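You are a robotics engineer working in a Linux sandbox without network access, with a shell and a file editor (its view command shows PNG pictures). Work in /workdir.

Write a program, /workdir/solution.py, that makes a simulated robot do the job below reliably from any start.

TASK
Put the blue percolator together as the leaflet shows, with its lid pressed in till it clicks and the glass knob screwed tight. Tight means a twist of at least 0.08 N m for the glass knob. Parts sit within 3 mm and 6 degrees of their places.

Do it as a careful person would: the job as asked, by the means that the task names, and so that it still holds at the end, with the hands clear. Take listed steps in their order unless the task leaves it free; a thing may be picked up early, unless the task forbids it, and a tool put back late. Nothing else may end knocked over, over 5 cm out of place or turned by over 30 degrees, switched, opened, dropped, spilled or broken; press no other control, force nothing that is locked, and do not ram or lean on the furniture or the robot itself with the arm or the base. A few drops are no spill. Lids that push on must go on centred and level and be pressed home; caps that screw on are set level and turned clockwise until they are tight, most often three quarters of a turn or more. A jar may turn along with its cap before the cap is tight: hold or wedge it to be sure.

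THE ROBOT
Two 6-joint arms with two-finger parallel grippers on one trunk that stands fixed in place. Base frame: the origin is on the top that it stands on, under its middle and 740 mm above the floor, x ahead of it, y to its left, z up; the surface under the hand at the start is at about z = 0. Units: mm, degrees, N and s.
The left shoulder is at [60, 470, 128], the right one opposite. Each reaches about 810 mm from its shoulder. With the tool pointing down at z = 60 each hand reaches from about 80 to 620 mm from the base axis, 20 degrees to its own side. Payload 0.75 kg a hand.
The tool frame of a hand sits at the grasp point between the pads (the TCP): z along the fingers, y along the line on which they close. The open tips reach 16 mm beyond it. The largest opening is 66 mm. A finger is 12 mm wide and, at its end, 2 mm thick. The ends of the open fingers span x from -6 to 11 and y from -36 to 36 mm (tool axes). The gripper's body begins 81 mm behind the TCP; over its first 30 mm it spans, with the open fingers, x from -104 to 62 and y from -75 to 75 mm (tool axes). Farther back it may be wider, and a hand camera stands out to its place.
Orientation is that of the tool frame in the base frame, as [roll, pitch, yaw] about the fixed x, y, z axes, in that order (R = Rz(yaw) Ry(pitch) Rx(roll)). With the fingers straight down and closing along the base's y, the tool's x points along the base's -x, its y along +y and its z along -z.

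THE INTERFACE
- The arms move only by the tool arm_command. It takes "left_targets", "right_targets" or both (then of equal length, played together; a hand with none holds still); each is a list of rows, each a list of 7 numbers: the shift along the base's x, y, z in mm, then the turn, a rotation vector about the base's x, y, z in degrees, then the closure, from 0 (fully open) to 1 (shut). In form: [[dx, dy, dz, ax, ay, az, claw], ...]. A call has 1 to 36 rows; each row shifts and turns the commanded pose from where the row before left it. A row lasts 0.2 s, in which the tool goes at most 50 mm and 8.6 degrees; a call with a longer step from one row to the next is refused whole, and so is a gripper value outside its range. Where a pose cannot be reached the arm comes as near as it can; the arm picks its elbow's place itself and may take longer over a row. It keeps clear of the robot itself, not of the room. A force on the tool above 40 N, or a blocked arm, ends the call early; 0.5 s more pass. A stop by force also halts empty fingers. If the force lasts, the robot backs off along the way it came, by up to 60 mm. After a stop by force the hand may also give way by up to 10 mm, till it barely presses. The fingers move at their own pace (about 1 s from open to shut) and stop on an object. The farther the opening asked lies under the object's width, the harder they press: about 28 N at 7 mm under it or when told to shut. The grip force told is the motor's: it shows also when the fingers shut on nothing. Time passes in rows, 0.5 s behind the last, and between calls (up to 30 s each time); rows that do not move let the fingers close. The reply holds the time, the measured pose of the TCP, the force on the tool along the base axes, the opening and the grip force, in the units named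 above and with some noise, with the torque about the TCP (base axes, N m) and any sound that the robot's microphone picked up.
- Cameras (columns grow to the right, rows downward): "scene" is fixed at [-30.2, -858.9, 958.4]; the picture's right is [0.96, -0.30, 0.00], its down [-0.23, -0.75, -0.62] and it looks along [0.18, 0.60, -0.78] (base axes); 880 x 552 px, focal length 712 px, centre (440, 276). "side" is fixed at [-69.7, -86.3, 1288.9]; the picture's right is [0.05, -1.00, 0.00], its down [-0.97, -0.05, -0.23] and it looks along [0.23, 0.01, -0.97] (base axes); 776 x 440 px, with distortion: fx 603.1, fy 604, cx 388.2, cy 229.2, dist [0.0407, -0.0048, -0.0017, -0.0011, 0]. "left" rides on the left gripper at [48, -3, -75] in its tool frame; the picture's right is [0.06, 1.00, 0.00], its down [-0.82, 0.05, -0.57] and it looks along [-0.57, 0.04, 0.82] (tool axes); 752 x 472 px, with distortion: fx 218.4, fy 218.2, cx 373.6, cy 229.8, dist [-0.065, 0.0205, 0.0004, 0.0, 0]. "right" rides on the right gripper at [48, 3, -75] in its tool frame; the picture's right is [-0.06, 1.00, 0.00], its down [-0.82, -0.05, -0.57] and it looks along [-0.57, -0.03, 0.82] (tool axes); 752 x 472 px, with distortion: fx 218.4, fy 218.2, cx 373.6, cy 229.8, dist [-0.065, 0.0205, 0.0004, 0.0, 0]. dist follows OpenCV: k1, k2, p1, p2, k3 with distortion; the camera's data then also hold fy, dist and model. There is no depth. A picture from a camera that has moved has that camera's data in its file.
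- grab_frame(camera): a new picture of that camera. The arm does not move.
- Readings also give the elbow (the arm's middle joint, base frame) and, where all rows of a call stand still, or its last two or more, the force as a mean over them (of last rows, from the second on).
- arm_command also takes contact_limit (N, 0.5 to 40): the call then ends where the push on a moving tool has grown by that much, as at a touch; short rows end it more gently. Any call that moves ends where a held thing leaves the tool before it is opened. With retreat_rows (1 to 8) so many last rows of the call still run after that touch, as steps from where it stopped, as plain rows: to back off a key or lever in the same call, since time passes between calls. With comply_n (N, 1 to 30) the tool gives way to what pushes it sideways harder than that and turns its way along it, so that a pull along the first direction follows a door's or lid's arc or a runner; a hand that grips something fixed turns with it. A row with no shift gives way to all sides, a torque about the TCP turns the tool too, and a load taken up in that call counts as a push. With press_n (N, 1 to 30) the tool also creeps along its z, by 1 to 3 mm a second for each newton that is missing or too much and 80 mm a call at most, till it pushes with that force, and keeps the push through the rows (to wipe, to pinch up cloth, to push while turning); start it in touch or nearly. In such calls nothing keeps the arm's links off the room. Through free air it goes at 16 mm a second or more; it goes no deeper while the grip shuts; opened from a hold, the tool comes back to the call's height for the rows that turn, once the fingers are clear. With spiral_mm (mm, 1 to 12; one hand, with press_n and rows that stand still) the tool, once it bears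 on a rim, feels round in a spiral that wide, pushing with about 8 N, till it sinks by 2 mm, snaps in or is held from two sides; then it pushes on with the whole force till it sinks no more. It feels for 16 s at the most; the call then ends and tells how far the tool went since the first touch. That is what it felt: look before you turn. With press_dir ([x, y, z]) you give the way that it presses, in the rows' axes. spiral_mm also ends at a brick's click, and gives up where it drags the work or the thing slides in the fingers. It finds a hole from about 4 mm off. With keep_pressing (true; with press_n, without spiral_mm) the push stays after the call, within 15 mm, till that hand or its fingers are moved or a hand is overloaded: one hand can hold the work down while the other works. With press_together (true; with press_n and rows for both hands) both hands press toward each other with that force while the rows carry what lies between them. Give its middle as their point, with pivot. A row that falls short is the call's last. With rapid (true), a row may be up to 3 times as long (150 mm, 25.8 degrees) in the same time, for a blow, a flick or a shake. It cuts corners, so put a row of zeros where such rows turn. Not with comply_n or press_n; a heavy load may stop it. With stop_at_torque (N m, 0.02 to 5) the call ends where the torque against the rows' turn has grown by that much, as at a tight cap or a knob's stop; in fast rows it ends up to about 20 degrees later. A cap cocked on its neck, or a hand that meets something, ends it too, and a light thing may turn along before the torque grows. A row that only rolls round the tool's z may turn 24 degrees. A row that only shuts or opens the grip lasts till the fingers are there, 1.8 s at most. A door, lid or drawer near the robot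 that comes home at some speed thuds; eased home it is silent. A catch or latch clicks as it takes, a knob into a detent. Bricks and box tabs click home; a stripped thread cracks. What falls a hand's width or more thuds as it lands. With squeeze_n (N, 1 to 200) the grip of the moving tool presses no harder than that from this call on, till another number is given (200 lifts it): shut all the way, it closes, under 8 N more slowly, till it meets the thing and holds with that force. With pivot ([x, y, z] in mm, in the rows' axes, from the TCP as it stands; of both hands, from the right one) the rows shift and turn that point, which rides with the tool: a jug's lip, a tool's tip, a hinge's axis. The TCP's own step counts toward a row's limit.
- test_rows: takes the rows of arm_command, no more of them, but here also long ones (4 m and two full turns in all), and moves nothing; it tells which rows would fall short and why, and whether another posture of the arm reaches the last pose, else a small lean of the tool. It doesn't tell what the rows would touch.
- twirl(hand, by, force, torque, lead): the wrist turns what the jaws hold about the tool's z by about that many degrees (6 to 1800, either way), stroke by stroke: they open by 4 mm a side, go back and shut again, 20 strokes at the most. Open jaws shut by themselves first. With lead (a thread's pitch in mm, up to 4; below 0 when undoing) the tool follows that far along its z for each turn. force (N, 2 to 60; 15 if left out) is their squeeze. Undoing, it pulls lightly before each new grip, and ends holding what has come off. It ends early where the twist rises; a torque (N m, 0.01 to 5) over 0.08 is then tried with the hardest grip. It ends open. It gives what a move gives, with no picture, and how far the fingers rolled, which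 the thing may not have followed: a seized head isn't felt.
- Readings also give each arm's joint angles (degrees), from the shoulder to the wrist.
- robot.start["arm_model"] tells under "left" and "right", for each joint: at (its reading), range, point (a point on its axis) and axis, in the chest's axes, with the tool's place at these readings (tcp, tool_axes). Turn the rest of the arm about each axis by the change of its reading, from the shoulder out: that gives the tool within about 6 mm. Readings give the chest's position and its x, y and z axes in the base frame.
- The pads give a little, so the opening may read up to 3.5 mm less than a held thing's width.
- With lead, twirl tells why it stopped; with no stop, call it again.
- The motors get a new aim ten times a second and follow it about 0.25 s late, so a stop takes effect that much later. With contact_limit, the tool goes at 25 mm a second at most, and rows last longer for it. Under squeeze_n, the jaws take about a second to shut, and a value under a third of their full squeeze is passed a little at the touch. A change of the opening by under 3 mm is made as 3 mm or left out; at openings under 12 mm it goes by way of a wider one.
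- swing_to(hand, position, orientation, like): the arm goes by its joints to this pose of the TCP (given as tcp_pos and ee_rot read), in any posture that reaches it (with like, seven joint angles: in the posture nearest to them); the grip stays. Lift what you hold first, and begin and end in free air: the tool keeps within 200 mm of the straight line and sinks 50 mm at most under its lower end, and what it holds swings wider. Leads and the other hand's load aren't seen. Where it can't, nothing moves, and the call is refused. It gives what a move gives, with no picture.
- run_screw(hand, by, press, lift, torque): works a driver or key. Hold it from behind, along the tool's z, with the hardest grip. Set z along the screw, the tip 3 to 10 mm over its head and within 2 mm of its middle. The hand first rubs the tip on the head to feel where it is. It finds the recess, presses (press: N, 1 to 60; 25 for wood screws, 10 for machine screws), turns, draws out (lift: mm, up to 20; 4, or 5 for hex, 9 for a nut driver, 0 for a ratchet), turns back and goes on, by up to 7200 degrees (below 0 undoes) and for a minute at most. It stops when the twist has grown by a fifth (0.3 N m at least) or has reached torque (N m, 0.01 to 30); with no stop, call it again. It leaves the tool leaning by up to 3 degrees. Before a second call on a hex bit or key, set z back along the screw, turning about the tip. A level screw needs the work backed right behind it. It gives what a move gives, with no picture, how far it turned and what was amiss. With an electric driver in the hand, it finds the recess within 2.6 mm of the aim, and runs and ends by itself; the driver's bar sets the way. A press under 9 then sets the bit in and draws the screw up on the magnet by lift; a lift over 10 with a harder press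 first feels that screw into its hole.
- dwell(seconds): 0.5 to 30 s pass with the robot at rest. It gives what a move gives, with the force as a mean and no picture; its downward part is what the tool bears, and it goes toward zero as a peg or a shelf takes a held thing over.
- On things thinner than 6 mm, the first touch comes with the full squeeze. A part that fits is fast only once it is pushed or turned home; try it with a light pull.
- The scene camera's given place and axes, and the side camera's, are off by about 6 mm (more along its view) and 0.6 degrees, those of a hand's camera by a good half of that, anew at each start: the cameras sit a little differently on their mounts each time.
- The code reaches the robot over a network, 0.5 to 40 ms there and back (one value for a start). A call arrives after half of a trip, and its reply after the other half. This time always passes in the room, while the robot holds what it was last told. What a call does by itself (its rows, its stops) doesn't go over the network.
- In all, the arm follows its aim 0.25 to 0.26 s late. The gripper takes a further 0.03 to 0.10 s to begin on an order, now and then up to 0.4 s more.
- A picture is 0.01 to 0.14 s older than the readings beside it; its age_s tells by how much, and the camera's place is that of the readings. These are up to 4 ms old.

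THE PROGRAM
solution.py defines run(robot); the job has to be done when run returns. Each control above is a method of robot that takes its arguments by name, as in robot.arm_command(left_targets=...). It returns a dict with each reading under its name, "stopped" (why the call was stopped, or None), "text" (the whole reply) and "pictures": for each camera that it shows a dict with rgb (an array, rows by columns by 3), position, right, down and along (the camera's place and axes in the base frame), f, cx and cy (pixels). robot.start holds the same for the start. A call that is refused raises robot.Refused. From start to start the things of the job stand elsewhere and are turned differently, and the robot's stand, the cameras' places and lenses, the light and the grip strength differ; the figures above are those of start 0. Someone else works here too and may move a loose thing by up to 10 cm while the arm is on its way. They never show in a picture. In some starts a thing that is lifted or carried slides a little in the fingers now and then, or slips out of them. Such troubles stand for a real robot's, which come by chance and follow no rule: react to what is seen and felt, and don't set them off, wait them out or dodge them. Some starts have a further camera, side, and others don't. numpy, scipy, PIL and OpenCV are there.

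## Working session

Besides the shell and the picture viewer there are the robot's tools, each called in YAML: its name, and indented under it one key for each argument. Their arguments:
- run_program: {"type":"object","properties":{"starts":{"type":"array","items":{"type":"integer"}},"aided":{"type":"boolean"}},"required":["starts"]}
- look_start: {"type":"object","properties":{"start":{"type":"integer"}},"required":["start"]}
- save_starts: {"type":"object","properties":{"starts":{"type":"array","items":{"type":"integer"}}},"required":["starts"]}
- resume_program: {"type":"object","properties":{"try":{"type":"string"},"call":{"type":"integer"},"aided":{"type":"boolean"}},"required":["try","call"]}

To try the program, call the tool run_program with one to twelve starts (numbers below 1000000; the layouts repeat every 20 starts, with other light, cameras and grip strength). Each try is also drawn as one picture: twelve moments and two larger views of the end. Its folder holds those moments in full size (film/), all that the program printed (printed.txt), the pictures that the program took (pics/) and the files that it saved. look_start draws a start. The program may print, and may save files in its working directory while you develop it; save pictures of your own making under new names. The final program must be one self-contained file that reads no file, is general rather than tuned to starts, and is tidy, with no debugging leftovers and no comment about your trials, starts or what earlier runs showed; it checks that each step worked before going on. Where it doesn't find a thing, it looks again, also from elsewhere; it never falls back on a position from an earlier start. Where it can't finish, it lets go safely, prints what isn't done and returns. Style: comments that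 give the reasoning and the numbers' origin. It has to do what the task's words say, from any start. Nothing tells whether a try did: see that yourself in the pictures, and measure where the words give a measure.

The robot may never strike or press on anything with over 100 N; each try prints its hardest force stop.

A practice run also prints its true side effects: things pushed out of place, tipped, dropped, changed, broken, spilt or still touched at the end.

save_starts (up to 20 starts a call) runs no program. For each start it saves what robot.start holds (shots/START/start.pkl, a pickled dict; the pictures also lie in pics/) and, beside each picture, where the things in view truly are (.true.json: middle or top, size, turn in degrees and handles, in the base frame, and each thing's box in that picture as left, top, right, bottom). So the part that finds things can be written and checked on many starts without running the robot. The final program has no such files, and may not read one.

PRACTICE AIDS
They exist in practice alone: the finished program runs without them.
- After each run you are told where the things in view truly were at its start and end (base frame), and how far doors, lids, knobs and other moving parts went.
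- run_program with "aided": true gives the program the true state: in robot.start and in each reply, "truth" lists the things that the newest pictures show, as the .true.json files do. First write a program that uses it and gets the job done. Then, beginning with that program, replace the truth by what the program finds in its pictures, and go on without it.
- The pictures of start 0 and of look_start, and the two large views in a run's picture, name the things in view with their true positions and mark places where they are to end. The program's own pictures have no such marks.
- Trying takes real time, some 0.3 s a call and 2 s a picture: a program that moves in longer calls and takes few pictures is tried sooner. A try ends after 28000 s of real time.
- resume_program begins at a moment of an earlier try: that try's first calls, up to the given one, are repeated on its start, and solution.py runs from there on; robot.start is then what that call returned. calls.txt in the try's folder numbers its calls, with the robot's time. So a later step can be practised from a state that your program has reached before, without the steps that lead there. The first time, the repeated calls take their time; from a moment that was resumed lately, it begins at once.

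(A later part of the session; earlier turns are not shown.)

```bash
cd /workdir && cat src/b_vision.py
```

```text
# ---------------------------------------------------------------- pictures

def camera_pose(picture):
    axes = np.array([picture["right"], picture["down"], picture["along"]], float).T
    return pose(picture["position"], nearest_rotation(axes))


def edge_field(image, floor):
    """Edge strength (0 to 1) and direction at each pixel, as the cosine and sine of twice its angle.

    Doubling the angle makes light-to-dark and dark-to-light alike, which polished metal needs,
    and lets clutter average to nothing. Slopes under floor count little.
    """
    gx = cv2.Sobel(image, cv2.CV_32F, 1, 0, scale=1 / 8)
    gy = cv2.Sobel(image, cv2.CV_32F, 0, 1, scale=1 / 8)
    xx, yy, xy = (cv2.transform(g, np.ones((1, 3))) for g in (gx * gx, gy * gy, gx * gy))
    scale = floor**2 + cv2.dilate(xx + yy, np.ones((3, 3)))
    return cv2.merge([(xx - yy) / scale, 2 * xy / scale])


def sample(image, pixels, how=cv2.INTER_LINEAR):
    return cv2.remap(image, np.asarray(pixels, np.float32), None, how)


class Shot:
    """A picture of a hand camera, with the arm's joint angles and the fingers' gap."""

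    def __init__(self, picture, side, mount, gap):
        self.side, self.mount, self.gap = side, mount, gap
        self.rgb = np.asarray(picture["rgb"])[..., :3]
        self.focus = np.array([picture["f"], picture.get("fy", picture["f"])], float)
        self.middle = np.array([picture["cx"], picture["cy"]], float)
        self.lens = np.array(picture.get("dist", np.zeros(5)), float)
        self.joints = joints_for(side, camera_pose(picture) @ inverse(mount))
        # The root evens out the grain between the pot's dark inside and the bright table.
        self.image = cv2.GaussianBlur(np.sqrt(self.rgb.astype(np.float32) + 4), (0, 0), 0.6)
        slopes = norm(self.image[:170:3, 2::3] - self.image[:170:3, :-2:3], axis=2) / 2
        self.floor = max(0.1, 2.5 * float(np.median(slopes)))
        self.edges = edge_field(self.image, self.floor)
        self.free = np.ones(self.rgb.shape[:2], np.uint8)

    def pixels(self, points):
        """Where points of the camera's frame show; those behind it land outside the picture."""
        x, y = (points[..., i] / np.maximum(points[..., 2], 1e-3) for i in (0, 1))
        k1, k2, p1, p2, k3 = self.lens
        r = np.minimum(x * x + y * y, 6.0)
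        gain = 1 + r * (k1 + r * (k2 + r * k3))
        bent = [x * gain + 2 * p1 * x * y + p2 * (r + 2 * x * x),
                y * gain + 2 * p2 * x * y + p1 * (r + 2 * y * y)]
        return np.clip(np.stack(bent, -1) * self.focus + self.middle, -3000, 3000)

    def cover(self, corners, margin=3):
        """Marks the picture of a convex body (corners in the camera's frame) as of no use."""
        a, b = np.triu_indices(len(corners), 1)
        points = np.linspace(corners[a], corners[b], 12).reshape(-1, 3)
        points = points[points[:, 2] > 0.3 * norm(points[:, :2], axis=1)]
        if len(points) > 2:
            hull = cv2.convexHull(np.round(self.pixels(points)).astype(np.int32))
            cv2.fillConvexPoly(self.free, hull, 0)
            cv2.polylines(self.free, [hull], True, 0, 2 * margin)

    def is_free(self, pixels):
        return sample(self.free, pixels.reshape(-1, 1, 2), cv2.INTER_NEAREST).ravel() > 0


class Match:
    """An outline fitted to a picture.

    The part is expected at `seen_at` (camera frame) nudged by `mean`, with covariance `spread`.
    The result is the nudge `shift`, its covariance `cov`, the `share` of the outline that
    lies on an edge of the picture, the `count` of outline points that were in view, and
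    the `reach` in pixels over which it had to be sought.
    """

    def __init__(self, shot, shape, seen_at, mean, spread, in_view, start=None):
        self.shot, self.shape, self.seen_at, self.in_view = shot, shape, seen_at, in_view
        self.mean, self.spread, self.firmness = mean, spread, np.linalg.inv(spread)
        self.shift, self.cov, self.share, self.count, self.worth = mean, spread, 0.0, 0, -np.inf
        self.surprise, self.reach = 0.0, 0.0
        for shift in self.search() if start is None else [start]:
            self.refine(shift)

    @property
    def pose(self):
        return nudged(self.seen_at, self.shift)

    @property
    def whole(self):
        """How much of the outline was in view."""
        return self.count / max(len(self.shape.outline(inverse(self.pose)[:3, 3])[0]), 1)

    def project(self, shift):
        """The outline's pixels, their normals, and how the pixels move with the nudge."""
        T = nudged(self.seen_at, shift)
        points, tangents = self.shape.outline(inverse(T)[:3, 3])
        points, tangents = carried(T, points), tangents @ T[:3, :3].T
        pixels = self.shot.pixels(points)
        keep = self.in_view(points, pixels)
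        points, tangents, pixels = points[keep], tangents[keep], pixels[keep]
        slope = np.stack([self.shot.pixels(points + d) - pixels for d in 0.01 * np.eye(3)], -1) / 0.01
        along = np.einsum("nij,nj->ni", slope, tangents)
        normals = along[:, ::-1] * [-1, 1] / np.maximum(norm(along, axis=1), 1e-9)[:, None]
        swing = np.stack([np.cross(axis, points - T[:3, 3]) for axis in np.radians(np.eye(3))], -1)
        return pixels, normals, np.concatenate([slope, slope @ swing], -1)

    def search(self):
        """Starts for refine: random nudges, in narrowing rounds on ever sharper edge fields."""
        pixels, _, slope = self.project(self.mean)
        if len(pixels) < 12:
            return []
        root = np.linalg.cholesky(self.spread)
        reach = self.reach = np.sqrt(((slope @ root) ** 2).sum((1, 2)).mean())
        dice = np.random.default_rng(0)
        starts, width = [self.mean], 1.4
        while reach * width > 0.8:
            blur = max(0.6, reach * width / 9)
            field = cv2.GaussianBlur(self.shot.edges, (0, 0), blur)
            found = []
            for start in starts:
                pixels, normals, moves = self.project(start)
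                if len(pixels) < 12:
                    continue
                steps = dice.normal(size=(2400 // len(starts), 6)) @ root.T * width
                steps[0] = 0
                values = sample(field, pixels + np.einsum("nij,kj->kni", moves, steps, optimize=True))
                doubled = np.c_[normals[:, 0] ** 2 - normals[:, 1] ** 2, 2 * normals.prod(1)]
                off = start + steps - self.mean
                cost = ((off @ self.firmness) * off).sum(1)
                scores = (values * doubled).sum(2).mean(1) * (1 - np.minimum(cost / 150, 0.5))
                found += [(scores[k], start + steps[k]) for k in np.argsort(-scores)[:30]]
            # Rival starts are kept apart, since a rim's inner edge also fits its outer one.
            starts = []
            for _, shift in sorted(found, key=lambda f: -f[0]):
                if len(starts) < 4 and all(np.sqrt(((slope @ (shift - s)) ** 2).sum(1).mean()) > 2.5 * blur
                                           for s in starts):
                    starts.append(shift)
            width /= 2.5
            if not starts:
                break
        return starts

    def offsets(self, pixels, normals, window):
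        """Along each normal, the offset of the likeliest edge in the window, and its weight."""
        steps = np.arange(-window - 1.5, window + 1.6, 0.5)
        lines = pixels[:, None] + steps[:, None] * normals[:, None]
        tangents = 0.8 * normals[:, None, ::-1] * [-1, 1]
        values = sum(sample(self.shot.image, lines + k * tangents, cv2.INTER_CUBIC) for k in (-1, 0, 1)) / 3
        rise = norm(values[:, 2:] - values[:, :-2], axis=2)
        left, mid, right = rise[:, :-2], rise[:, 1:-1], rise[:, 2:]
        place = steps[2:-2] + 0.25 * (left - right) / np.minimum(left - 2 * mid + right, -1e-6)
        strength = mid**2 / (mid**2 + (2 * self.shot.floor) ** 2) * ((mid > left) & (mid >= right))
        best = (strength * np.exp(-np.minimum((place / window) ** 2, 20) * 1.5)).argmax(1)
        rows = np.arange(len(pixels))
        return np.clip(place[rows, best], -9, 9), strength[rows, best]

    def refine(self, shift):
        """Robust least squares on the edges' offsets; keeps the result if it is the best so far."""
        for window in (3.0, 2.0, 2.0, 1.5, 1.5, 1.5):
            pixels, normals, slope = self.project(shift)
            if len(pixels) < 12:
                return
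            offsets, strength = self.offsets(pixels, normals, window)
            rows = np.einsum("ni,nij->nj", normals, slope)
            # Neighbours on an edge err alike, so all count as 25 free points good to 0.3 px.
            weight = strength / (1 + (3.5 * offsets / window) ** 2) * min(1, 25 / len(pixels)) / 0.3**2
            cov = np.linalg.inv(self.firmness + (rows.T * weight) @ rows)
            shift = shift + cov @ (rows.T @ (weight * offsets) - self.firmness @ (shift - self.mean))
        doubled = np.c_[normals[:, 0] ** 2 - normals[:, 1] ** 2, 2 * normals.prod(1)]
        aligned = (sample(self.shot.edges, pixels[:, None])[:, 0] * doubled).sum(1)
        share = float(np.mean(np.exp(-(offsets / 0.9) ** 2) * np.clip(aligned / 0.6, 0, 1) * (strength > 0)))
        surprise = float((shift - self.mean) @ self.firmness @ (shift - self.mean))
        if share - surprise / 250 > self.worth:
            self.shift, self.cov, self.share, self.count = shift, cov, share, len(pixels)
            self.surprise, self.worth = surprise, share - surprise / 250


def edge_bias(shape, T):
    """The covariance of the nudge by which blur and glare shift a whole outline alike, by half a pixel.

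    That misleads most about the distance of a small, far part, which only its size tells; as that
    error is alike from look to look, it counts double.
    """
    middle = carried(T, UP * shape.height / 2)
    far = norm(middle)
    ray, size = middle / far, max(shape.radius, shape.height / 2)
    slip = 0.5 * far / 218  # in mm at the part; 218 px is the focal length
    cov = np.diag([slip] * 3 + [np.degrees(slip / size)] * 3) ** 2
    cov[:3, :3] += np.outer(ray, ray) * (2 * slip * far / size) ** 2
    lever = np.eye(6)
    lever[:3, 3:] = np.radians(np.cross(np.eye(3), T[:3, 3] - middle).T)
    return lever @ cov @ lever.T


# ---------------------------------------------------------------- what the robot believes

class World:
    """One Kalman filter over both arms' errors and the poses of the parts.

    A part's six numbers nudge its `anchor`: a pose in the base frame, or in the tool frame
    of its `holder`.
    """

    def __init__(self):
        sizes = {"left": len(ARM_ERRORS), "right": len(ARM_ERRORS), **dict.fromkeys(SHAPES, 6)}
        ends = np.cumsum(list(sizes.values()))
        self.slots = {name: np.arange(end - sizes[name], end) for name, end in zip(sizes, ends)}
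        self.x = np.zeros(ends[-1])
        self.P = np.diag(np.r_[ARM_ERRORS, ARM_ERRORS, np.ones(6 * len(SHAPES))] ** 2)
        self.anchor, self.holder, self.on = {}, {}, {}
        self.leaflet, self.handles = None, range(0, 360, 20)

    def put(self, name, T, sd, holder=None, on=None):
        """Starts a part's estimate anew at T; if it is on another part, it shares that one's errors."""
        slot = self.slots[name]
        self.x[slot], self.P[slot], self.P[:, slot] = 0, 0, 0
        if on:
            self.P[slot] = self.P[self.slots[on]]
            self.P[:, slot] = self.P[:, self.slots[on]]
        self.P[slot, slot] += np.square(sd)
        self.anchor[name], self.holder[name], self.on[name] = T, holder, on

    def doubt(self, names, sd):
        """Widens the estimate of parts that may have moved together."""
        for a, b in itertools.product(names, repeat=2):
            self.P[self.slots[a], self.slots[b]] += np.square(sd)

    def together(self, name):
        """The parts that move along with this one: the pot and what sits in it are one lot."""
        lot = [n for n in self.anchor if "pot" in (n, self.on[n])]
        return lot if name in lot else [name]

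    def forget(self, name):
        self.anchor.pop(name, None)
        self.holder.pop(name, None)

    def where(self, name, x=None):
        """A part's pose, in the tool frame if it is held."""
        return nudged(self.anchor[name], (self.x if x is None else x)[self.slots[name]])

    def true_tool(self, side, read):
        return tool_at(side, joints_for(side, read), self.x[self.slots[side]])

    def reading_for(self, side, tool):
        """What the arm reads when its tool truly is at this pose."""
        read = tool
        for _ in range(4):
            read = nudged(read, gap_between(self.true_tool(side, read), tool))
        return read

    def seen_from(self, shot, name=None, x=None):
        """A part's pose in the camera's frame; "tool" gives the tool's, no name the base's."""
        x = self.x if x is None else x
        errors = x[self.slots[shot.side]]
        T = inverse(nudged(shot.mount, errors[MOUNT]))
        if name == "tool":
            return T
        if self.holder.get(name) != shot.side:
            T = T @ inverse(tool_at(shot.side, shot.joints, errors))
        return T if name is None else T @ self.where(name, x)

    def mask_fingers(self, shot):
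        shot.free[:] = 1
        shot.free[:4] = shot.free[:, :4] = shot.free[:, -4:] = 0
        shot.free[405:] = 0  # the gripper's body fills the rows below
        for hull in Fingers(shot.gap).hulls():
            shot.cover(carried(self.seen_from(shot, "tool"), hull))

    def unhidden(self, shot, name):
        """A test of points (camera frame) for being hidden by the fingers or by another part."""
        others = [(SHAPES[n], inverse(self.seen_from(shot, n))) for n in self.anchor
                  if n != name and self.holder[n] in (None, shot.side)]

        def in_view(points, pixels):
            keep = shot.is_free(pixels) if len(points) else np.zeros(0, bool)
            for shape, T in others:
                near = carried(T, points)
                # Only a part whose bounding ball some ray meets is worth the full test.
                ray = (near - T[:3, 3]) / norm(points, axis=1)[:, None]
                miss = norm(np.cross(ray, UP * shape.height / 2 - T[:3, 3]), axis=1)
                if (miss < np.hypot(shape.radius, shape.height / 2) + 2).any():
                    keep &= ~(shape.hides(near, T[:3, 3], 1.0) | shape.hides(near, T[:3, 3], -1.0))
            return keep
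        return in_view

    def match(self, shot, name, last=None):
        """Fits a part ("tool": the fingers) to a shot, from the pose `last` if one is known.

        Nothing is learnt until `accept`.
        """
        if name == "tool":
            shape, in_view = Fingers(shot.gap), lambda points, pixels: np.ones(len(points), bool)
        else:
            shape, in_view = SHAPES[name], self.unhidden(shot, name)
        used = np.r_[self.slots[shot.side], self.slots.get(name, [])].astype(int)
        # The readings' own noise and what the error model leaves over, as a nudge of the camera.
        noise = np.diag([0.03] * 3 + [0.01] * 3 if name == "tool" or self.holder[name]
                        else [0.18] * 3 + [0.05] * 3) ** 2
        x, reach = self.x, 0.0
        for _ in range(3):
            T = self.seen_from(shot, name, x)
            A = np.zeros((6, len(x)))
            for i in used:
                A[:, i] = gap_between(T, self.seen_from(shot, name, x + 0.01 * (np.arange(len(x)) == i))) / 0.01
            lever = np.eye(6)
            lever[:3, 3:] = np.radians(np.cross(np.eye(3), T[:3, 3]).T)
            spread = A @ self.P @ A.T + lever @ noise @ lever.T + (0 if name == "tool" else edge_bias(shape, T))
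            found = Match(shot, shape, T, A @ (self.x - x), spread, in_view,
                          None if last is None else gap_between(T, last))
            gain = self.P @ A.T @ found.firmness
            x = self.x + gain @ (found.shift - found.mean)
            last, reach = found.pose, max(reach, found.reach)
            # The error model is linear only over small corrections: after a large one, once more.
            if found.count == 0 or (norm(found.shift[:3]) < 3 and norm(found.shift[3:]) < 1):
                break
        found.x, found.P, found.reach = x, self.P - gain @ (spread - found.cov) @ gain.T, reach
        return found

    def accept(self, found):
        self.x, self.P = found.x, (found.P + found.P.T) / 2
```

```bash
cd /workdir && cat src/e_find.py && cat dev/hooks.py
```

```text
# ---------------------------------------------------------------- finding the things

# Seen from above, each part is a disc that is less yellow than the wooden top. Its radius and
# height, and the range of the blue and the green tint that `tint` gives on it.
DISCS = {"pot": (44, 135, (0.4, 9), (-9, 9)), "lid": (44, 11, (0.4, 1.25), (-9, 9)),
         "knob": (12, 15, (0.06, 0.5), (0.03, 0.14)), "stem": (21, 6, (0.0, 0.5), (-9, 0.035)),
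         "plate": (27, 8, (0.0, 0.5), (-9, 0.035)), "basket": (27, 44, (0.0, 0.5), (-9, 0.035))}
STANDING = np.array([1, 1, 0.05, 0.02, 0.02, 0.01])  # the doubt about a part that stands on the top


def plane(xs, ys, z):
    return np.stack(np.broadcast_arrays(xs, ys[:, None], z), -1)


def read_off(shot, image, points):
    """The image at these points (camera frame, rows by columns), nan where they don't show."""
    pixels = shot.pixels(points)
    return np.where(sample(shot.free, pixels, cv2.INTER_NEAREST) > 0, sample(image, pixels), np.nan)


def mean_of(values, axis=None):
    """The mean of what isn't nan; 0 if all is."""
    return np.nansum(values, axis) / np.maximum(np.isfinite(values).sum(axis), 1)


def tint(world, shot):
    """Notes how much bluer than the wood each pixel is, and how much greener than a grey of that tint.

    Both are logarithms of ratios to red, which shading leaves as they are.
    """
    logs = np.log(cv2.GaussianBlur(shot.rgb.astype(np.float32), (0, 0), 1.0) + 6)
    blue, green = logs[..., 2] - logs[..., 0], logs[..., 1] - logs[..., 0]
    top = carried(world.seen_from(shot), plane(np.arange(-100, 500, 10.0), np.arange(-650, 480, 10.0), 0.0))
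    # Things may cover half of the top in a picture, but all are bluer than the wood.
    blue, green = (t - np.nanpercentile(np.append(read_off(shot, t, top), t.mean()), 35) for t in (blue, green))
    shot.blue, shot.green = blue, green - 0.38 * blue


def right_colour(shot, name, T):
    """Whether a part at T (camera frame) has its colour, as far as it shows."""
    radius, height, *ranges = DISCS[name]
    points = carried(T, [[k * radius * way(a) + height * UP for a in range(0, 360, 20)] for k in (0.76, 0.92)])
    values = [read_off(shot, image, points) for image in (shot.blue, shot.green)]
    return np.isfinite(values[0]).sum() < 6 or all(low < np.nanmedian(v) < high
                                                   for v, (low, high) in zip(values, ranges))


def blobs(world, shot, name):
    """The likeliest places of a part, going by the colour of its disc against the wood round it."""
    radius, height = DISCS[name][:2]
    T, cell = world.seen_from(shot), radius / 6
    eye = inverse(T)[:3, 3]
    if eye[2] < height + 30:
        return []
    # Out to 60 degrees from straight down; beyond that the discs are too flat to tell.
    span = np.arange(-1.7, 1.7, cell / (eye[2] - height)) * (eye[2] - height)
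    grid = plane(eye[0] + span, eye[1] + span, height)
    enamel = name in ("pot", "lid")
    values = read_off(shot, shot.blue if enamel else np.minimum(shot.blue, 0.25), carried(T, grid))
    seen = np.isfinite(values).astype(np.float32)
    values = np.nan_to_num(values).astype(np.float32)

    def mean(outer, inner=-1.0):
        r = np.hypot(*np.mgrid[-7:8, -7:8])
        kernel = ((r > inner) & (r < outer)).astype(np.float32)
        share, total = (cv2.filter2D(image, -1, kernel / kernel.sum()) for image in (seen, values))
        return np.where(share > 0.6, total / np.maximum(share, 0.1), np.nan)
    patch = mean(1.5)
    ring = np.sort([np.roll(patch, np.round(10 * way(a)[:2]).astype(int), (0, 1))
                    for a in range(0, 360, 30)], axis=0)
    # The fifth bluest of 12 patches: the part's own body may cover a few, a larger thing covers more.
    around = np.take_along_axis(ring, np.maximum(np.isfinite(ring).sum(0) * 2 // 3 - 1, 0)[None], 0)[0]
    score = np.nan_to_num(mean(5.1) - around)
    if name == "pot":  # with the basket in it, it is a blue ring round a grey middle
        score = np.fmax(score, mean(6.4, 4.3) - mean(3.5))
    peaks = (score == cv2.dilate(score, np.ones((11, 11)))) & (score > (0.3 if enamel else 0.04))
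    peaks &= enamel | (around < 0.13)
    places = grid[peaks][np.argsort(-score[peaks])] * [1, 1, 0]
    places = places[Room(world, but=SHAPES).clearance(places + 3 * UP) > 0]
    return [p for p in places if right_colour(shot, name, T @ pose(p))][:6]


def hollowness(shot, name, T):
    """From -1 to 1: the plate's flat top is lit evenly all round, the basket's inside is not."""
    points = carried(T, [[r * way(a) + DISCS[name][1] * UP for a in range(0, 360, 15)] for r in range(15, 24, 2)])
    light = np.median(2 * np.log(read_off(shot, shot.image[..., 0].copy(), points)), axis=0)
    # The spread is about 0.08 on the plate and 0.29 in the basket.
    return np.clip((np.nanstd(light) - 0.15) / 0.06, -1, 1) if np.isfinite(light).sum() > 8 else 0.0


def sightings(world, shot, name):
    """Fits of a part standing on the top, each with its `place` and a `merit` that is above 0 if it is likely."""
    T, found = world.seen_from(shot), []
    axes = np.kron(np.eye(2), T[:3, :3])
    spread = axes @ np.diag([4.0, 4.0, 6.0, 2.5, 2.5, 0.01]) ** 2 @ axes.T
    for place in blobs(world, shot, name):
        fit = Match(shot, SHAPES[name], T @ pose(place), np.zeros(6), spread, world.unhidden(shot, name))
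        fit.place = (inverse(T) @ fit.pose)[:3, 3] * [1, 1, 0]
        # Clutter reaches a share of about 0.35, more for the knob's short outline.
        fit.merit = (fit.share - {"basket": 0.3, "knob": 0.4}.get(name, 0.36)) * fit.whole
        taken = any(norm(world.where(n)[:2, 3] - fit.place[:2]) < SHAPES[n].radius + 10
                    for n in world.anchor if n != name and not world.holder[n])
        if fit.merit > 0 and fit.whole > 0.55 and not taken and right_colour(shot, name, fit.pose):
            if {"basket": "plate", "plate": "basket"}.get(name) in set(SHAPES) - set(world.anchor):
                # From above, the outlines of these two are nearly alike.
                fit.merit *= hollowness(shot, name, fit.pose) * (1 if name == "basket" else -1)
            found.append(fit)
    return found


def identify(world, shots, name):
    """Finds a part that stands anywhere on the top, and enters it in the filter. False if it isn't seen."""
    fits = [fit for shot in shots for fit in sightings(world, shot, name)]
    # Views agree within about 50 mm before the arms' errors are learnt.
    support = [fit.merit + sum(f.merit for f in fits if f.shot is not fit.shot and norm(f.place - fit.place) < 50)
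               for fit in fits]
    likely = [(total + fit.merit, fit) for total, fit in zip(support, fits) if total > 0.05 and fit.merit > 0]
    if not likely:
        return False
    best = max(likely, key=lambda entry: entry[0])[1]
    world.put(name, pose(best.place), STANDING * [30, 30, 1, 1, 1, 1])
    world.accept(world.match(best.shot, name, best.pose))
    for shot in shots:
        if shot is not best.shot:
            confirm(world, shot, name)
    return True


def confirm(world, shot, name):
    """Learns from a shot if it shows the part where the filter allows it to be; returns the match if so."""
    found = world.match(shot, name)
    # Clutter reaches a share of about 0.3, and more the shorter the piece of outline is.
    if found.count < 22 or found.share < 0.3 + (0.03 if found.whole > 0.6 else 10 / found.count):
        return None
    # For six degrees of freedom, a surprise over 17 is rarer than 1 in 100: the part may have shifted.
    if found.surprise > 17 and not world.holder[name] and found.share > 0.5:
        world.doubt(world.together(name), [8, 8, 0, 0, 0, 0])
        found = world.match(shot, name, found.pose)
    if found.surprise > 30:
        return None
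    if name in ("lid", "knob") and not world.holder[name] and not world.on[name]:
        if not right_colour(shot, name, found.pose):
            return None
    world.accept(found)
    return found


def find_leaflet(world, shots):
    """The leaflet's pose: its foot is a 420 mm line with bare wood before it and beyond its ends."""
    xs, ys = np.arange(-100, 900, 8.0), np.arange(-1000, 1000, 8.0)
    grid = plane(xs, ys, 0.0)
    paper = mean_of(np.array([np.clip(read_off(s, s.blue, carried(world.seen_from(s), grid)) / 0.08 - 1, 0, 1)
                              for s in shots]), 0).astype(np.float32)
    best, offsets = (0.55, None), plane(*[np.arange(-280, 281, 8.0)] * 2, 0.0)
    for yaw in range(-135, -44, 3):
        along, behind = abs(offsets @ way(yaw)), offsets @ way(yaw + 90)
        inside = (along < 205) & (behind > 0) & (behind < 35)
        before, beyond = (along < 205) & (behind < 0) & (behind > -35), (abs(along - 245) < 25) & (abs(behind) < 15)
        kernel = inside / inside.sum() - before / before.sum() - 0.6 * beyond / beyond.sum()
        score = cv2.filter2D(paper, -1, kernel) * (abs(xs - 420) < 240)
        row, column = np.unravel_index(score.argmax(), score.shape)
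        if score[row, column] > best[0]:
            best = (score[row, column], pose(grid[row, column] + 96 * way(yaw + 90), turn([0, 0, yaw])))
    return best[1]


def find_handle(world, shots):
    """The heading of the pot's handle: it and the spout opposite are darker than the wood beside them."""
    # Points (r, z) on the middle lines of the handle and, with r below 0, of the spout.
    line = np.array([(70, 115), (82, 114), (92, 103), (92, 88), (92, 72), (92, 56), (84, 38), (70, 36),
                     (-68, 57), (-74, 72), (-76, 88), (-77, 104), (-84, 117), (-91, 127)], float)
    headings = np.arange(0, 360, 3)
    points = np.array([line[:, :1] * way(h) + line[:, 1:] * UP for h in headings])
    darkness = []
    for shot in shots:
        T = world.seen_from(shot, "pot")
        eye, flat = inverse(T)[:3, 3], points.reshape(-1, 3)
        covered = SHAPES["pot"].hides(flat, eye, 3) | SHAPES["pot"].hides(flat, 2 * flat - eye, 3)
        red = np.log(read_off(shot, shot.image[..., 0].copy(), carried(T, points)))
        red[covered.reshape(red.shape)] = np.nan
        darkness.append(np.clip(np.minimum(np.roll(red, 4, 0), np.roll(red, -4, 0)) - red, 0, 0.3))
    return float(headings[np.nansum(darkness, axis=(0, 2)).argmax()])



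# ======== development hooks (not part of the final program)
import pickle, time, os, copy, traceback
np.set_printoptions(precision=1,suppress=True,linewidth=200)
NAMES={'percolator pot':'pot','pump stem':'stem','percolator basket':'basket','spreader plate':'plate','percolator lid':'lid','glass knob':'knob','leaflet':'leaflet'}
LOG=[]
def log(*a): LOG.append('%4d '%SPY.n+' '.join(str(x) for x in a))
class Spy:
    def __init__(s,robot):
        global SPY; SPY=s
        s.r=robot; s.start=robot.start; s.Refused=robot.Refused; s.n=0; s.truth={}; s.calls=[]; s.shots=[]; s.states=[]; s.note(robot.start); s.t=0
        if not {'left','right'}<=set(robot.start.get('pictures',{})) or 'left_tcp_pos' not in robot.start:
            s.start=dict(robot.dwell(seconds=.5)); s.start['pictures']={}; s.n=3
            for c in ('left','right'): r=robot.grab_frame(camera=c); s.note(r); s.start['pictures'].update(r['pictures'])
    def note(s,r):
        s.fresh=set()
        for t in r.get('truth') or []:
            if t['name'] in NAMES: s.truth[NAMES[t['name']]]=t; s.fresh.add(NAMES[t['name']])
    def __getattr__(s,name):
        f=getattr(s.r,name)
        def g(**kw):
            r=f(**kw); s.n+=1; s.note(r); s.t=r.get('t',s.t)
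            s.calls.append((s.n,name,kw,{k:v for k,v in r.items() if k!='pictures'}))
            if name!='grab_frame':
                extra=[l for l in r['text'].split('\n') if not l.startswith(('t:','left_','right_','chest','left joints allow','right joints allow','stops so far'))]
                if r.get('stopped') or extra: log('   !!',r.get('stopped'),' | '.join(extra)[:300])
            return r
        return g
def dev_draw(shot,ms,tag,n):
    im=((shot.rgb/255)**.75*255).astype(np.uint8); z=2
    out=cv2.resize(im[:430,126:626],None,fx=z,fy=z,interpolation=cv2.INTER_CUBIC)
    for name,m,ok in ms:
        if m.count:
            for q in m.project(m.shift)[0]: cv2.circle(out,tuple(np.round(((q-[126,0]+.5)*z-.5)*16).astype(int)),14,(255,0,0) if ok else (255,255,0),-1,cv2.LINE_AA,4)
    out=out[::-1,::-1].copy()
    t='%d %s '%(n,tag)+' '.join('%s %.2f'%(a,m.share) for a,m,ok in ms if m.count)
    cv2.putText(out,t,(4,24),0,.8,(0,0,0),4); cv2.putText(out,t,(4,24),0,.8,(255,255,0),2)
    os.makedirs('dbg',exist_ok=True); cv2.imwrite('dbg/%04d.jpg'%n,out[...,::-1],[1,85])
def tr(n):
    t=SPY.truth.get(n); return '' if not t else '{%s %s t%s y%.0f z%s}'%(n,t['centre'][:2],t['tilt'],t['yaw'],t['foot_top_z'][0])
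MS=[]; STACK=[]
_match,_accept=World.match,World.accept
def match_(self,shot,name,last=None):
    m=_match(self,shot,name,last); MS.append([name,m,False]); return m
def accept_(self,m):
    _accept(self,m)
    for e in MS:
        if e[1] is m: e[2]=True
World.match,World.accept=match_,accept_
_look=Job.look
def look_(self,arm,fingers=False):
    W=self.world; MS.clear(); before=copy.deepcopy((W.x,W.P,W.anchor,W.holder,W.leaflet,W.handles,W.on))
    s=_look(self,arm,fingers); h=self.held(arm); tag=STACK[-1] if STACK else ''
    log('  look',' '.join('%s%s %.2f/%d/s%.0f'%('' if ok else '~',n,m.share,m.count,m.surprise) for n,m,ok in MS if m.count and (n!='tool' or not ok)),
        ('| hand %s lean %s gap %.1f %s'%(W.where(h)[:3,3],np.degrees(W.where(h)[:2,2]),arm.gap,tr(h))) if h else '')
    dev_draw(s,list(MS),tag,SPY.n); SPY.shots.append((SPY.n,tag,arm.side,s.mount,s.gap,before,copy.deepcopy(SPY.truth)))
    return s
Job.look=look_
def traced(cls,name,after=None,save=False):
    f=getattr(cls,name)
    def g(self,*a,**k):
        if cls is Job and name!='find': log(name,*[x.side if isinstance(x,Arm) else x for x in a if not(isinstance(x,np.ndarray) and x.ndim>1)]); STACK.append(name)
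        if save: SPY.states.append((SPY.n,name,dev_state(self)))
        n=SPY.n
        try: r=f(self,*a,**k)
        finally:
            if cls is Job and name!='find': STACK.pop()
        if after and SPY.n>n: after(self,r,SPY.n-n,*a)
        return r
    setattr(cls,name,g)
def dev_state(job):
    W=job.world
    return copy.deepcopy(dict(world=W.__dict__,job={k:v for k,v in job.__dict__.items() if k not in('world','arms')},arms={s:{k:v for k,v in a.__dict__.items() if k not in('robot','world')} for s,a in job.arms.items()}))
def dev_restore(job,run,n):
    st=[s for s in pickle.load(open('/workdir/runs/%s/calls.pkl'%run,'rb'))[2] if s[0]==n][0][2]
    job.world.__dict__.update(st['world']); job.__dict__.update(st['job'])
    for s,a in job.arms.items(): a.__dict__.update(st['arms'][s])
def found(job,r,k,name):
    W=job.world; log('found',' '.join('%s %s'%(n,(W.where(n)[:2,3]-SPY.truth[n]['centre'][:2]) if n in SPY.truth else W.where(n)[:2,3]) for n in W.anchor if not W.holder[n]),'handle',list(W.handles)[:1],'leaflet',None if W.leaflet is None else W.leaflet[:2,3],tr('pot'))
traced(Job,'find',found)
for n_ in ('pick','fit','put_down','screw','recover','press_home','add','seek'): traced(Job,n_,save=True)
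traced(Job,'leave',lambda j,r,k,arm,n,h:log('  seat',j.world.where(n)[:3,3]-j.world.where('pot')[:3,3],'lean %.1f'%lean_of(j.world.where(n)),tr(n),tr('pot')))
traced(Arm,'approach',lambda a,r,k,goal,pt,w:log('  approach',k,'calls',a.miss(goal,pt),'drag %.1f'%a.drag))
traced(Arm,'lower',lambda a,r,k,goal,pt,*x:log('  lower',r,k,'calls',a.miss(goal,pt),'F %.1f drag %.1f'%(a.force,a.drag)))
_twist=Job.twist
def twist_(self,arm,*a):
    k=len(SPY.calls); r=_twist(self,arm,*a); C=[c[3] for c in SPY.calls[k:] if c[1]=='arm_command']
    log('  twist',r,'\n        tq',' '.join('%d'%round(100*c[arm.side+'_wrist_torque'][2]) for c in C),'\n        Fz',' '.join('%.0f'%c[arm.side+'_ft_force'][2] for c in C),'\n        z ',' '.join('%.1f'%c[arm.side+'_tcp_pos'][2] for c in C),'gap',arm.gap)
    if SPY.truth: SPY.grab_frame(camera=arm.side); log('   ',tr('knob'),tr('lid'),tr('pot'))
    return r
Job.twist=twist_
_print=print
def print(*a): log('PRINT',*a); _print(SPY.n,*a)
_run=run
def run(robot):
    spy=Spy(robot); t0=time.time()
    try: _run(spy)
    except Exception: log(traceback.format_exc()); _print(traceback.format_exc()[-600:])
    finally:
        _print('calls',spy.n,'t',spy.t,'real %.0f'%(time.time()-t0))
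        pickle.dump((spy.calls,spy.shots,spy.states),open('calls.pkl','wb')); open('log.txt','w').write('\n'.join(LOG)+'\n')
```

```bash
cd /workdir && ls runs | tail -20 && for r in runs/018* runs/019*; do echo == $r; head -c 2500 $r/printed.txt; done; ls exp; cat tmp/ed.py
```

```text
008_start8
009_start8
010_start8
011_start13
012_start13
013_start13
014_start13
015_start13
016_start0
016_start1
016_start2
016_start7
017_start1
017_start12
017_start17
017_start2
017_start3
017_start6
018_start2
019_start2
== runs/018_start2
312.8 34.3 31.2 33.0  [([322.0, -417.0, 15.0], 0)]
314.4 34.3 31.2 32.9  [([322.0, -417.0, 15.0], 0)]
315.1 34.4 31.2 33.2  [([320.0, -417.0, 15.0], 1)]
315.8 37.6 31.2 33.2  [([317.0, -418.0, 18.0], 1)]
316.5 42.3 31.2 33.9  [([317.0, -419.0, 23.0], 1)]
317.3 47.7 32.7 0.1  [([317.0, -420.0, 28.0], 1)]
318.0 51.8 31.2 32.5  [([318.0, -420.0, 32.0], 1)]
318.8 57.0 31.2 32.8  [([317.0, -421.0, 38.0], 1)]
319.6 62.0 31.2 33.6  [([317.0, -421.0, 42.0], 1)]
320.3 66.6 31.2 33.4  [([318.0, -422.0, 47.0], 1)]
321.0 72.1 31.2 33.0  [([318.0, -422.0, 53.0], 1)]
321.7 76.7 31.2 33.0  [([318.0, -423.0, 57.0], 1)]
322.5 81.5 31.2 33.6  [([319.0, -423.0, 62.0], 1)]
323.6 81.5 31.2 32.9  [([318.0, -423.0, 62.0], 1)]
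== runs/019_start2
312.2 27.0 60.9 0.0  
313.8 26.5 32.1 32.9  [(11.5, [322.0, -416.0, 15.0], 0)]
314.9 55.5 32.1 33.3  [(11.5, [317.0, -421.0, 44.0], 1)]
316.0 143.3 32.1 33.2  [(10.3, [320.0, -427.0, 133.0], 2)]
319.8 147.3 32.1 33.3  [(6.3, [331.0, -226.0, 141.0], 5)]
323.4 149.5 32.1 33.7  [(10.5, [326.0, -425.0, 139.0], 2)]
327.1 146.2 32.1 32.8  [(6.2, [330.0, -226.0, 140.0], 5)]
330.8 149.1 32.1 32.8  [(11.1, [326.0, -425.0, 138.0], 2)]
334.4 146.4 32.1 32.8  [(6.4, [331.0, -225.0, 140.0], 5)]
338.1 148.9 32.1 33.5  [(10.9, [325.0, -426.0, 138.0], 2)]
341.8 146.8 32.1 33.2  [(5.8, [330.0, -226.0, 141.0], 6)]
345.4 149.7 32.1 32.7  [(10.7, [325.0, -425.0, 139.0], 2)]
347.4 26.9 32.1 33.1  [(10.9, [321.0, -416.0, 16.0], 0)]
348.7 25.9 45.9 0.2  
350.0 25.6 32.1 32.8  [(10.6, [321.0, -415.0, 15.0], 0)]
351.1 55.1 32.1 32.9  [(10.1, [317.0, -420.0, 45.0], 2)]
352.3 143.1 32.1 32.5  [(10.1, [321.0, -427.0, 133.0], 3)]
354.2 27.1 32.1 32.9  [(10.1, [321.0, -416.0, 17.0], 0)]
355.5 26.1 45.9 0.0  
357.0 26.2 31.8 32.7  [(11.2, [321.0, -416.0, 15.0], 0)]
358.1 55.0 31.8 33.1  [(11.0, [317.0, -421.0, 44.0], 2)]
359.3 144.1 31.8 33.0  [(10.1, [320.0, -426.0, 134.0], 2)]
361.2 27.3 31.8 32.7  [(11.3, [321.0, -416.0, 16.0], 0)]
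362.5 26.3 45.9 0.1  
364.1 26.4 31.8 32.8  [(11.4, [321.0, -415.0, 15.0], 0)]
365.2 55.2 31.8 32.9  [(11.2, [317.0, -421.0, 44.0], 1)]
366.3 142.9 31.8 32.8  [(10.9, [321.0, -427.0, 132.0], 2)]
ba.py
cal.py
cal2.py
cal3.py
e1.py
e2.py
e3.py
e4.py
e5.py
e6.py
e7.py
e8.py
fing.py
geo.py
kin.py
lf.py
lib0.py
mast.py
none.py
ov.py
sheet.py
def sub(path,*pairs):
    s=open(path).read()
    for a,b in zip(pairs[::2],pairs[1::2]):
        if isinstance(a,tuple):
            i=s.index(a[0]); j=s.index(a[1],i) if a[1] else len(s); s=s[:i]+b+s[j:]
        else:
            assert s.count(a)==1,(s.count(a),a); s=s.replace(a,b)
    open(path,'w').write(s)
```

```bash
cd /workdir && for r in 017_start1 017_start3 017_start6 017_start12 017_start17 017_start2; do echo == $r; grep -A4 "twist" runs/$r/log.txt | grep -v "^--" | cut -c1-220; done; cat dev/c.py
```

```text
== 017_start1
 418   twist False 
        tq 7 6 5 8 10 0 3 -1 
        Fz -0 3 6 3 5 6 9 8 
        z  180.8 180.6 180.3 179.9 179.4 179.1 178.6 178.6 gap 31.2
 419     {knob [216.0, 18.0] t0 y-83 z153.0} {lid [216.0, 18.0] t0 y120 z129.0} {pot [218.0, 18.0] t0 y-14 z0.0}
 463   twist True 
        tq 3 7 5 -4 1 6 7 4 1 -2 9 3 5 7 6 12 16 16 21 
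        Fz -0 -1 -0 2 1 2 3 6 8 12 8 8 10 14 13 14 13 13 9 
        z  182.4 182.3 182.2 182.2 181.9 181.8 181.3 181.3 181.0 180.8 180.7 180.4 180.5 180.0 179.7 179.7 179.6 179.3 179.4 gap 31.1
 464     {knob [216.0, 18.0] t0 y22 z150.0} {lid [216.0, 18.0] t0 y115 z129.0} {pot [217.0, 18.0] t0 y-19 z0.0}
== 017_start3
 400   twist False 
        tq 4 3 5 2 2 4 2 6 3 7 4 8 5 7 0 12 12 2 3 6 4 10 
        Fz 5 8 9 8 9 10 9 10 9 12 10 11 12 11 5 11 10 7 9 9 8 9 
        z  182.9 182.8 182.7 182.4 182.1 182.0 181.8 181.9 182.1 181.8 181.5 181.4 181.6 181.0 181.0 180.6 180.6 180.5 180.5 180.2 180.3 179.5 gap 31.1
 401     {knob [255.0, 192.0] t0 y10 z151.0} {lid [255.0, 192.0] t0 y113 z129.0} {pot [255.0, 193.0] t0 y82 z0.0}
 432   twist True 
        tq 4 4 15 17 31 
        Fz 4 6 7 8 9 
        z  179.8 179.7 179.5 179.4 179.4 gap 31.6
 433     {knob [255.0, 192.0] t0 y-43 z150.0} {lid [255.0, 192.0] t0 y112 z129.0} {pot [255.0, 193.0] t0 y82 z0.0}
== 017_start6
 518   twist False 
        tq 2 3 2 8 2 5 3 5 8 7 5 3 9 6 5 4 5 3 1 3 8 3 7 
        Fz 4 7 2 2 7 6 8 9 7 8 8 9 8 6 12 5 12 14 8 13 12 10 11 
        z  181.6 181.5 181.5 181.4 181.2 181.3 180.6 180.5 180.3 180.2 180.2 180.3 179.9 179.9 179.6 179.2 178.9 179.0 178.5 178.4 178.5 178.1 178.3 gap 31.0
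 519     {knob [283.0, -112.0] t1 y155 z151.0} {lid [283.0, -112.0] t1 y180 z129.0} {pot [282.0, -113.0] t1 y-93 z-1.0}
 550   twist True 
        tq 7 12 9 12 5 23 
        Fz 8 2 4 7 7 6 
        z  177.8 177.7 177.7 177.6 177.7 177.4 gap 31.7
 551     {knob [288.0, -115.0] t0 y96 z150.0} {lid [288.0, -115.0] t0 y164 z129.0} {pot [288.0, -117.0] t0 y-108 z0.0}
== 017_start12
 444   twist False 
        tq 5 5 6 -1 7 4 -2 4 4 2 2 7 7 4 6 0 4 2 1 3 3 
        Fz 3 5 5 8 10 10 9 6 9 9 6 15 12 10 10 9 11 9 11 8 7 
        z  182.3 182.0 181.7 181.8 181.5 181.2 181.4 181.2 180.8 180.4 180.5 180.5 180.1 180.1 180.1 180.0 179.8 179.6 179.5 179.4 179.5 gap 30.4
 445     {knob [156.0, -127.0] t1 y-130 z151.0} {lid [156.0, -127.0] t1 y-99 z129.0} {pot [156.0, -127.0] t1 y160 z-1.0}
 478   twist True 
        tq 3 5 15 13 16 30 
        Fz 5 5 6 10 9 8 
        z  176.1 176.0 175.8 175.8 175.8 175.7 gap 31.4
 479     {knob [156.0, -125.0] t0 y172 z150.0} {lid [156.0, -125.0] t0 y-106 z129.0} {pot [155.0, -125.0] t0 y154 z0.0}
== 017_start17
 375   twist False 
        tq 2 -4 1 2 -5 3 -4 6 3 2 7 9 5 8 9 5 5 6 6 3 9 9 7 2 2 -1 
        Fz 4 12 11 5 12 2 14 4 3 4 5 6 10 9 9 14 8 9 9 9 12 7 14 15 15 15 
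        z  178.4 178.0 177.9 177.8 177.8 177.9 177.9 178.1 178.0 177.7 177.9 177.9 178.1 178.0 178.0 178.0 177.8 177.6 177.1 176.8 176.5 176.2 176.0 175.9 175.6 175.5 gap 31.7
 376     {knob [238.0, -15.0] t0 y54 z151.0} {lid [238.0, -15.0] t0 y-130 z129.0} {pot [239.0, -17.0] t0 y-74 z0.0}
 405   twist True 
        tq 0 2 15 20 
        Fz 7 7 1 1 
        z  175.4 175.5 175.7 175.8 gap 31.0
 406     {knob [238.0, -16.0] t0 y5 z150.0} {lid [238.0, -16.0] t0 y-136 z129.0} {pot [238.0, -18.0] t0 y-81 z0.0}
== 017_start2
 479   twist True 
        tq -1 -2 5 3 1 3 1 1 3 4 8 7 7 9 8 12 10 10 8 7 8 9 17 
        Fz 8 6 6 5 8 7 8 7 9 14 6 13 11 6 13 10 6 11 10 9 8 8 13 
        z  184.9 184.7 184.3 184.2 184.7 184.7 184.6 184.6 184.7 184.8 184.7 184.8 184.7 184.5 184.6 184.5 184.5 184.5 184.5 184.4 184.3 184.3 184.6 gap 32.4
 480     {knob [247.0, 72.0] t119 y-11 z144.0} {lid [247.0, 72.0] t0 y137 z129.0} {pot [246.0, 71.0] t0 y-133 z0.0}
# print calls a..b of a run: rows' sum, reading change, force
import sys,glob,pickle,numpy as np
np.set_printoptions(precision=1,suppress=True,linewidth=220)
run=sorted(glob.glob('/workdir/runs/'+sys.argv[1]+'*'))[-1]; C=pickle.load(open(run+'/calls.pkl','rb'))[0]; a,b=int(sys.argv[2]),int(sys.argv[3])
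for n,name,kw,r in C:
    if a<=n<=b and name=='arm_command':
        s='left' if 'left_targets' in kw else 'right'; R=np.array(kw[s+'_targets'])
        print(n,s[0],len(R),R[:,:6].sum(0),'->',np.array(r[s+'_tcp_pos']),np.array(r[s+'_ee_rot']),'q',np.array(r[s+'_joint angles'])[[0,1,3,4,5,6]],'F',np.array(r[s+'_ft_force']),'g',r[s+'_finger_gap'],r['stopped'] or '')
```

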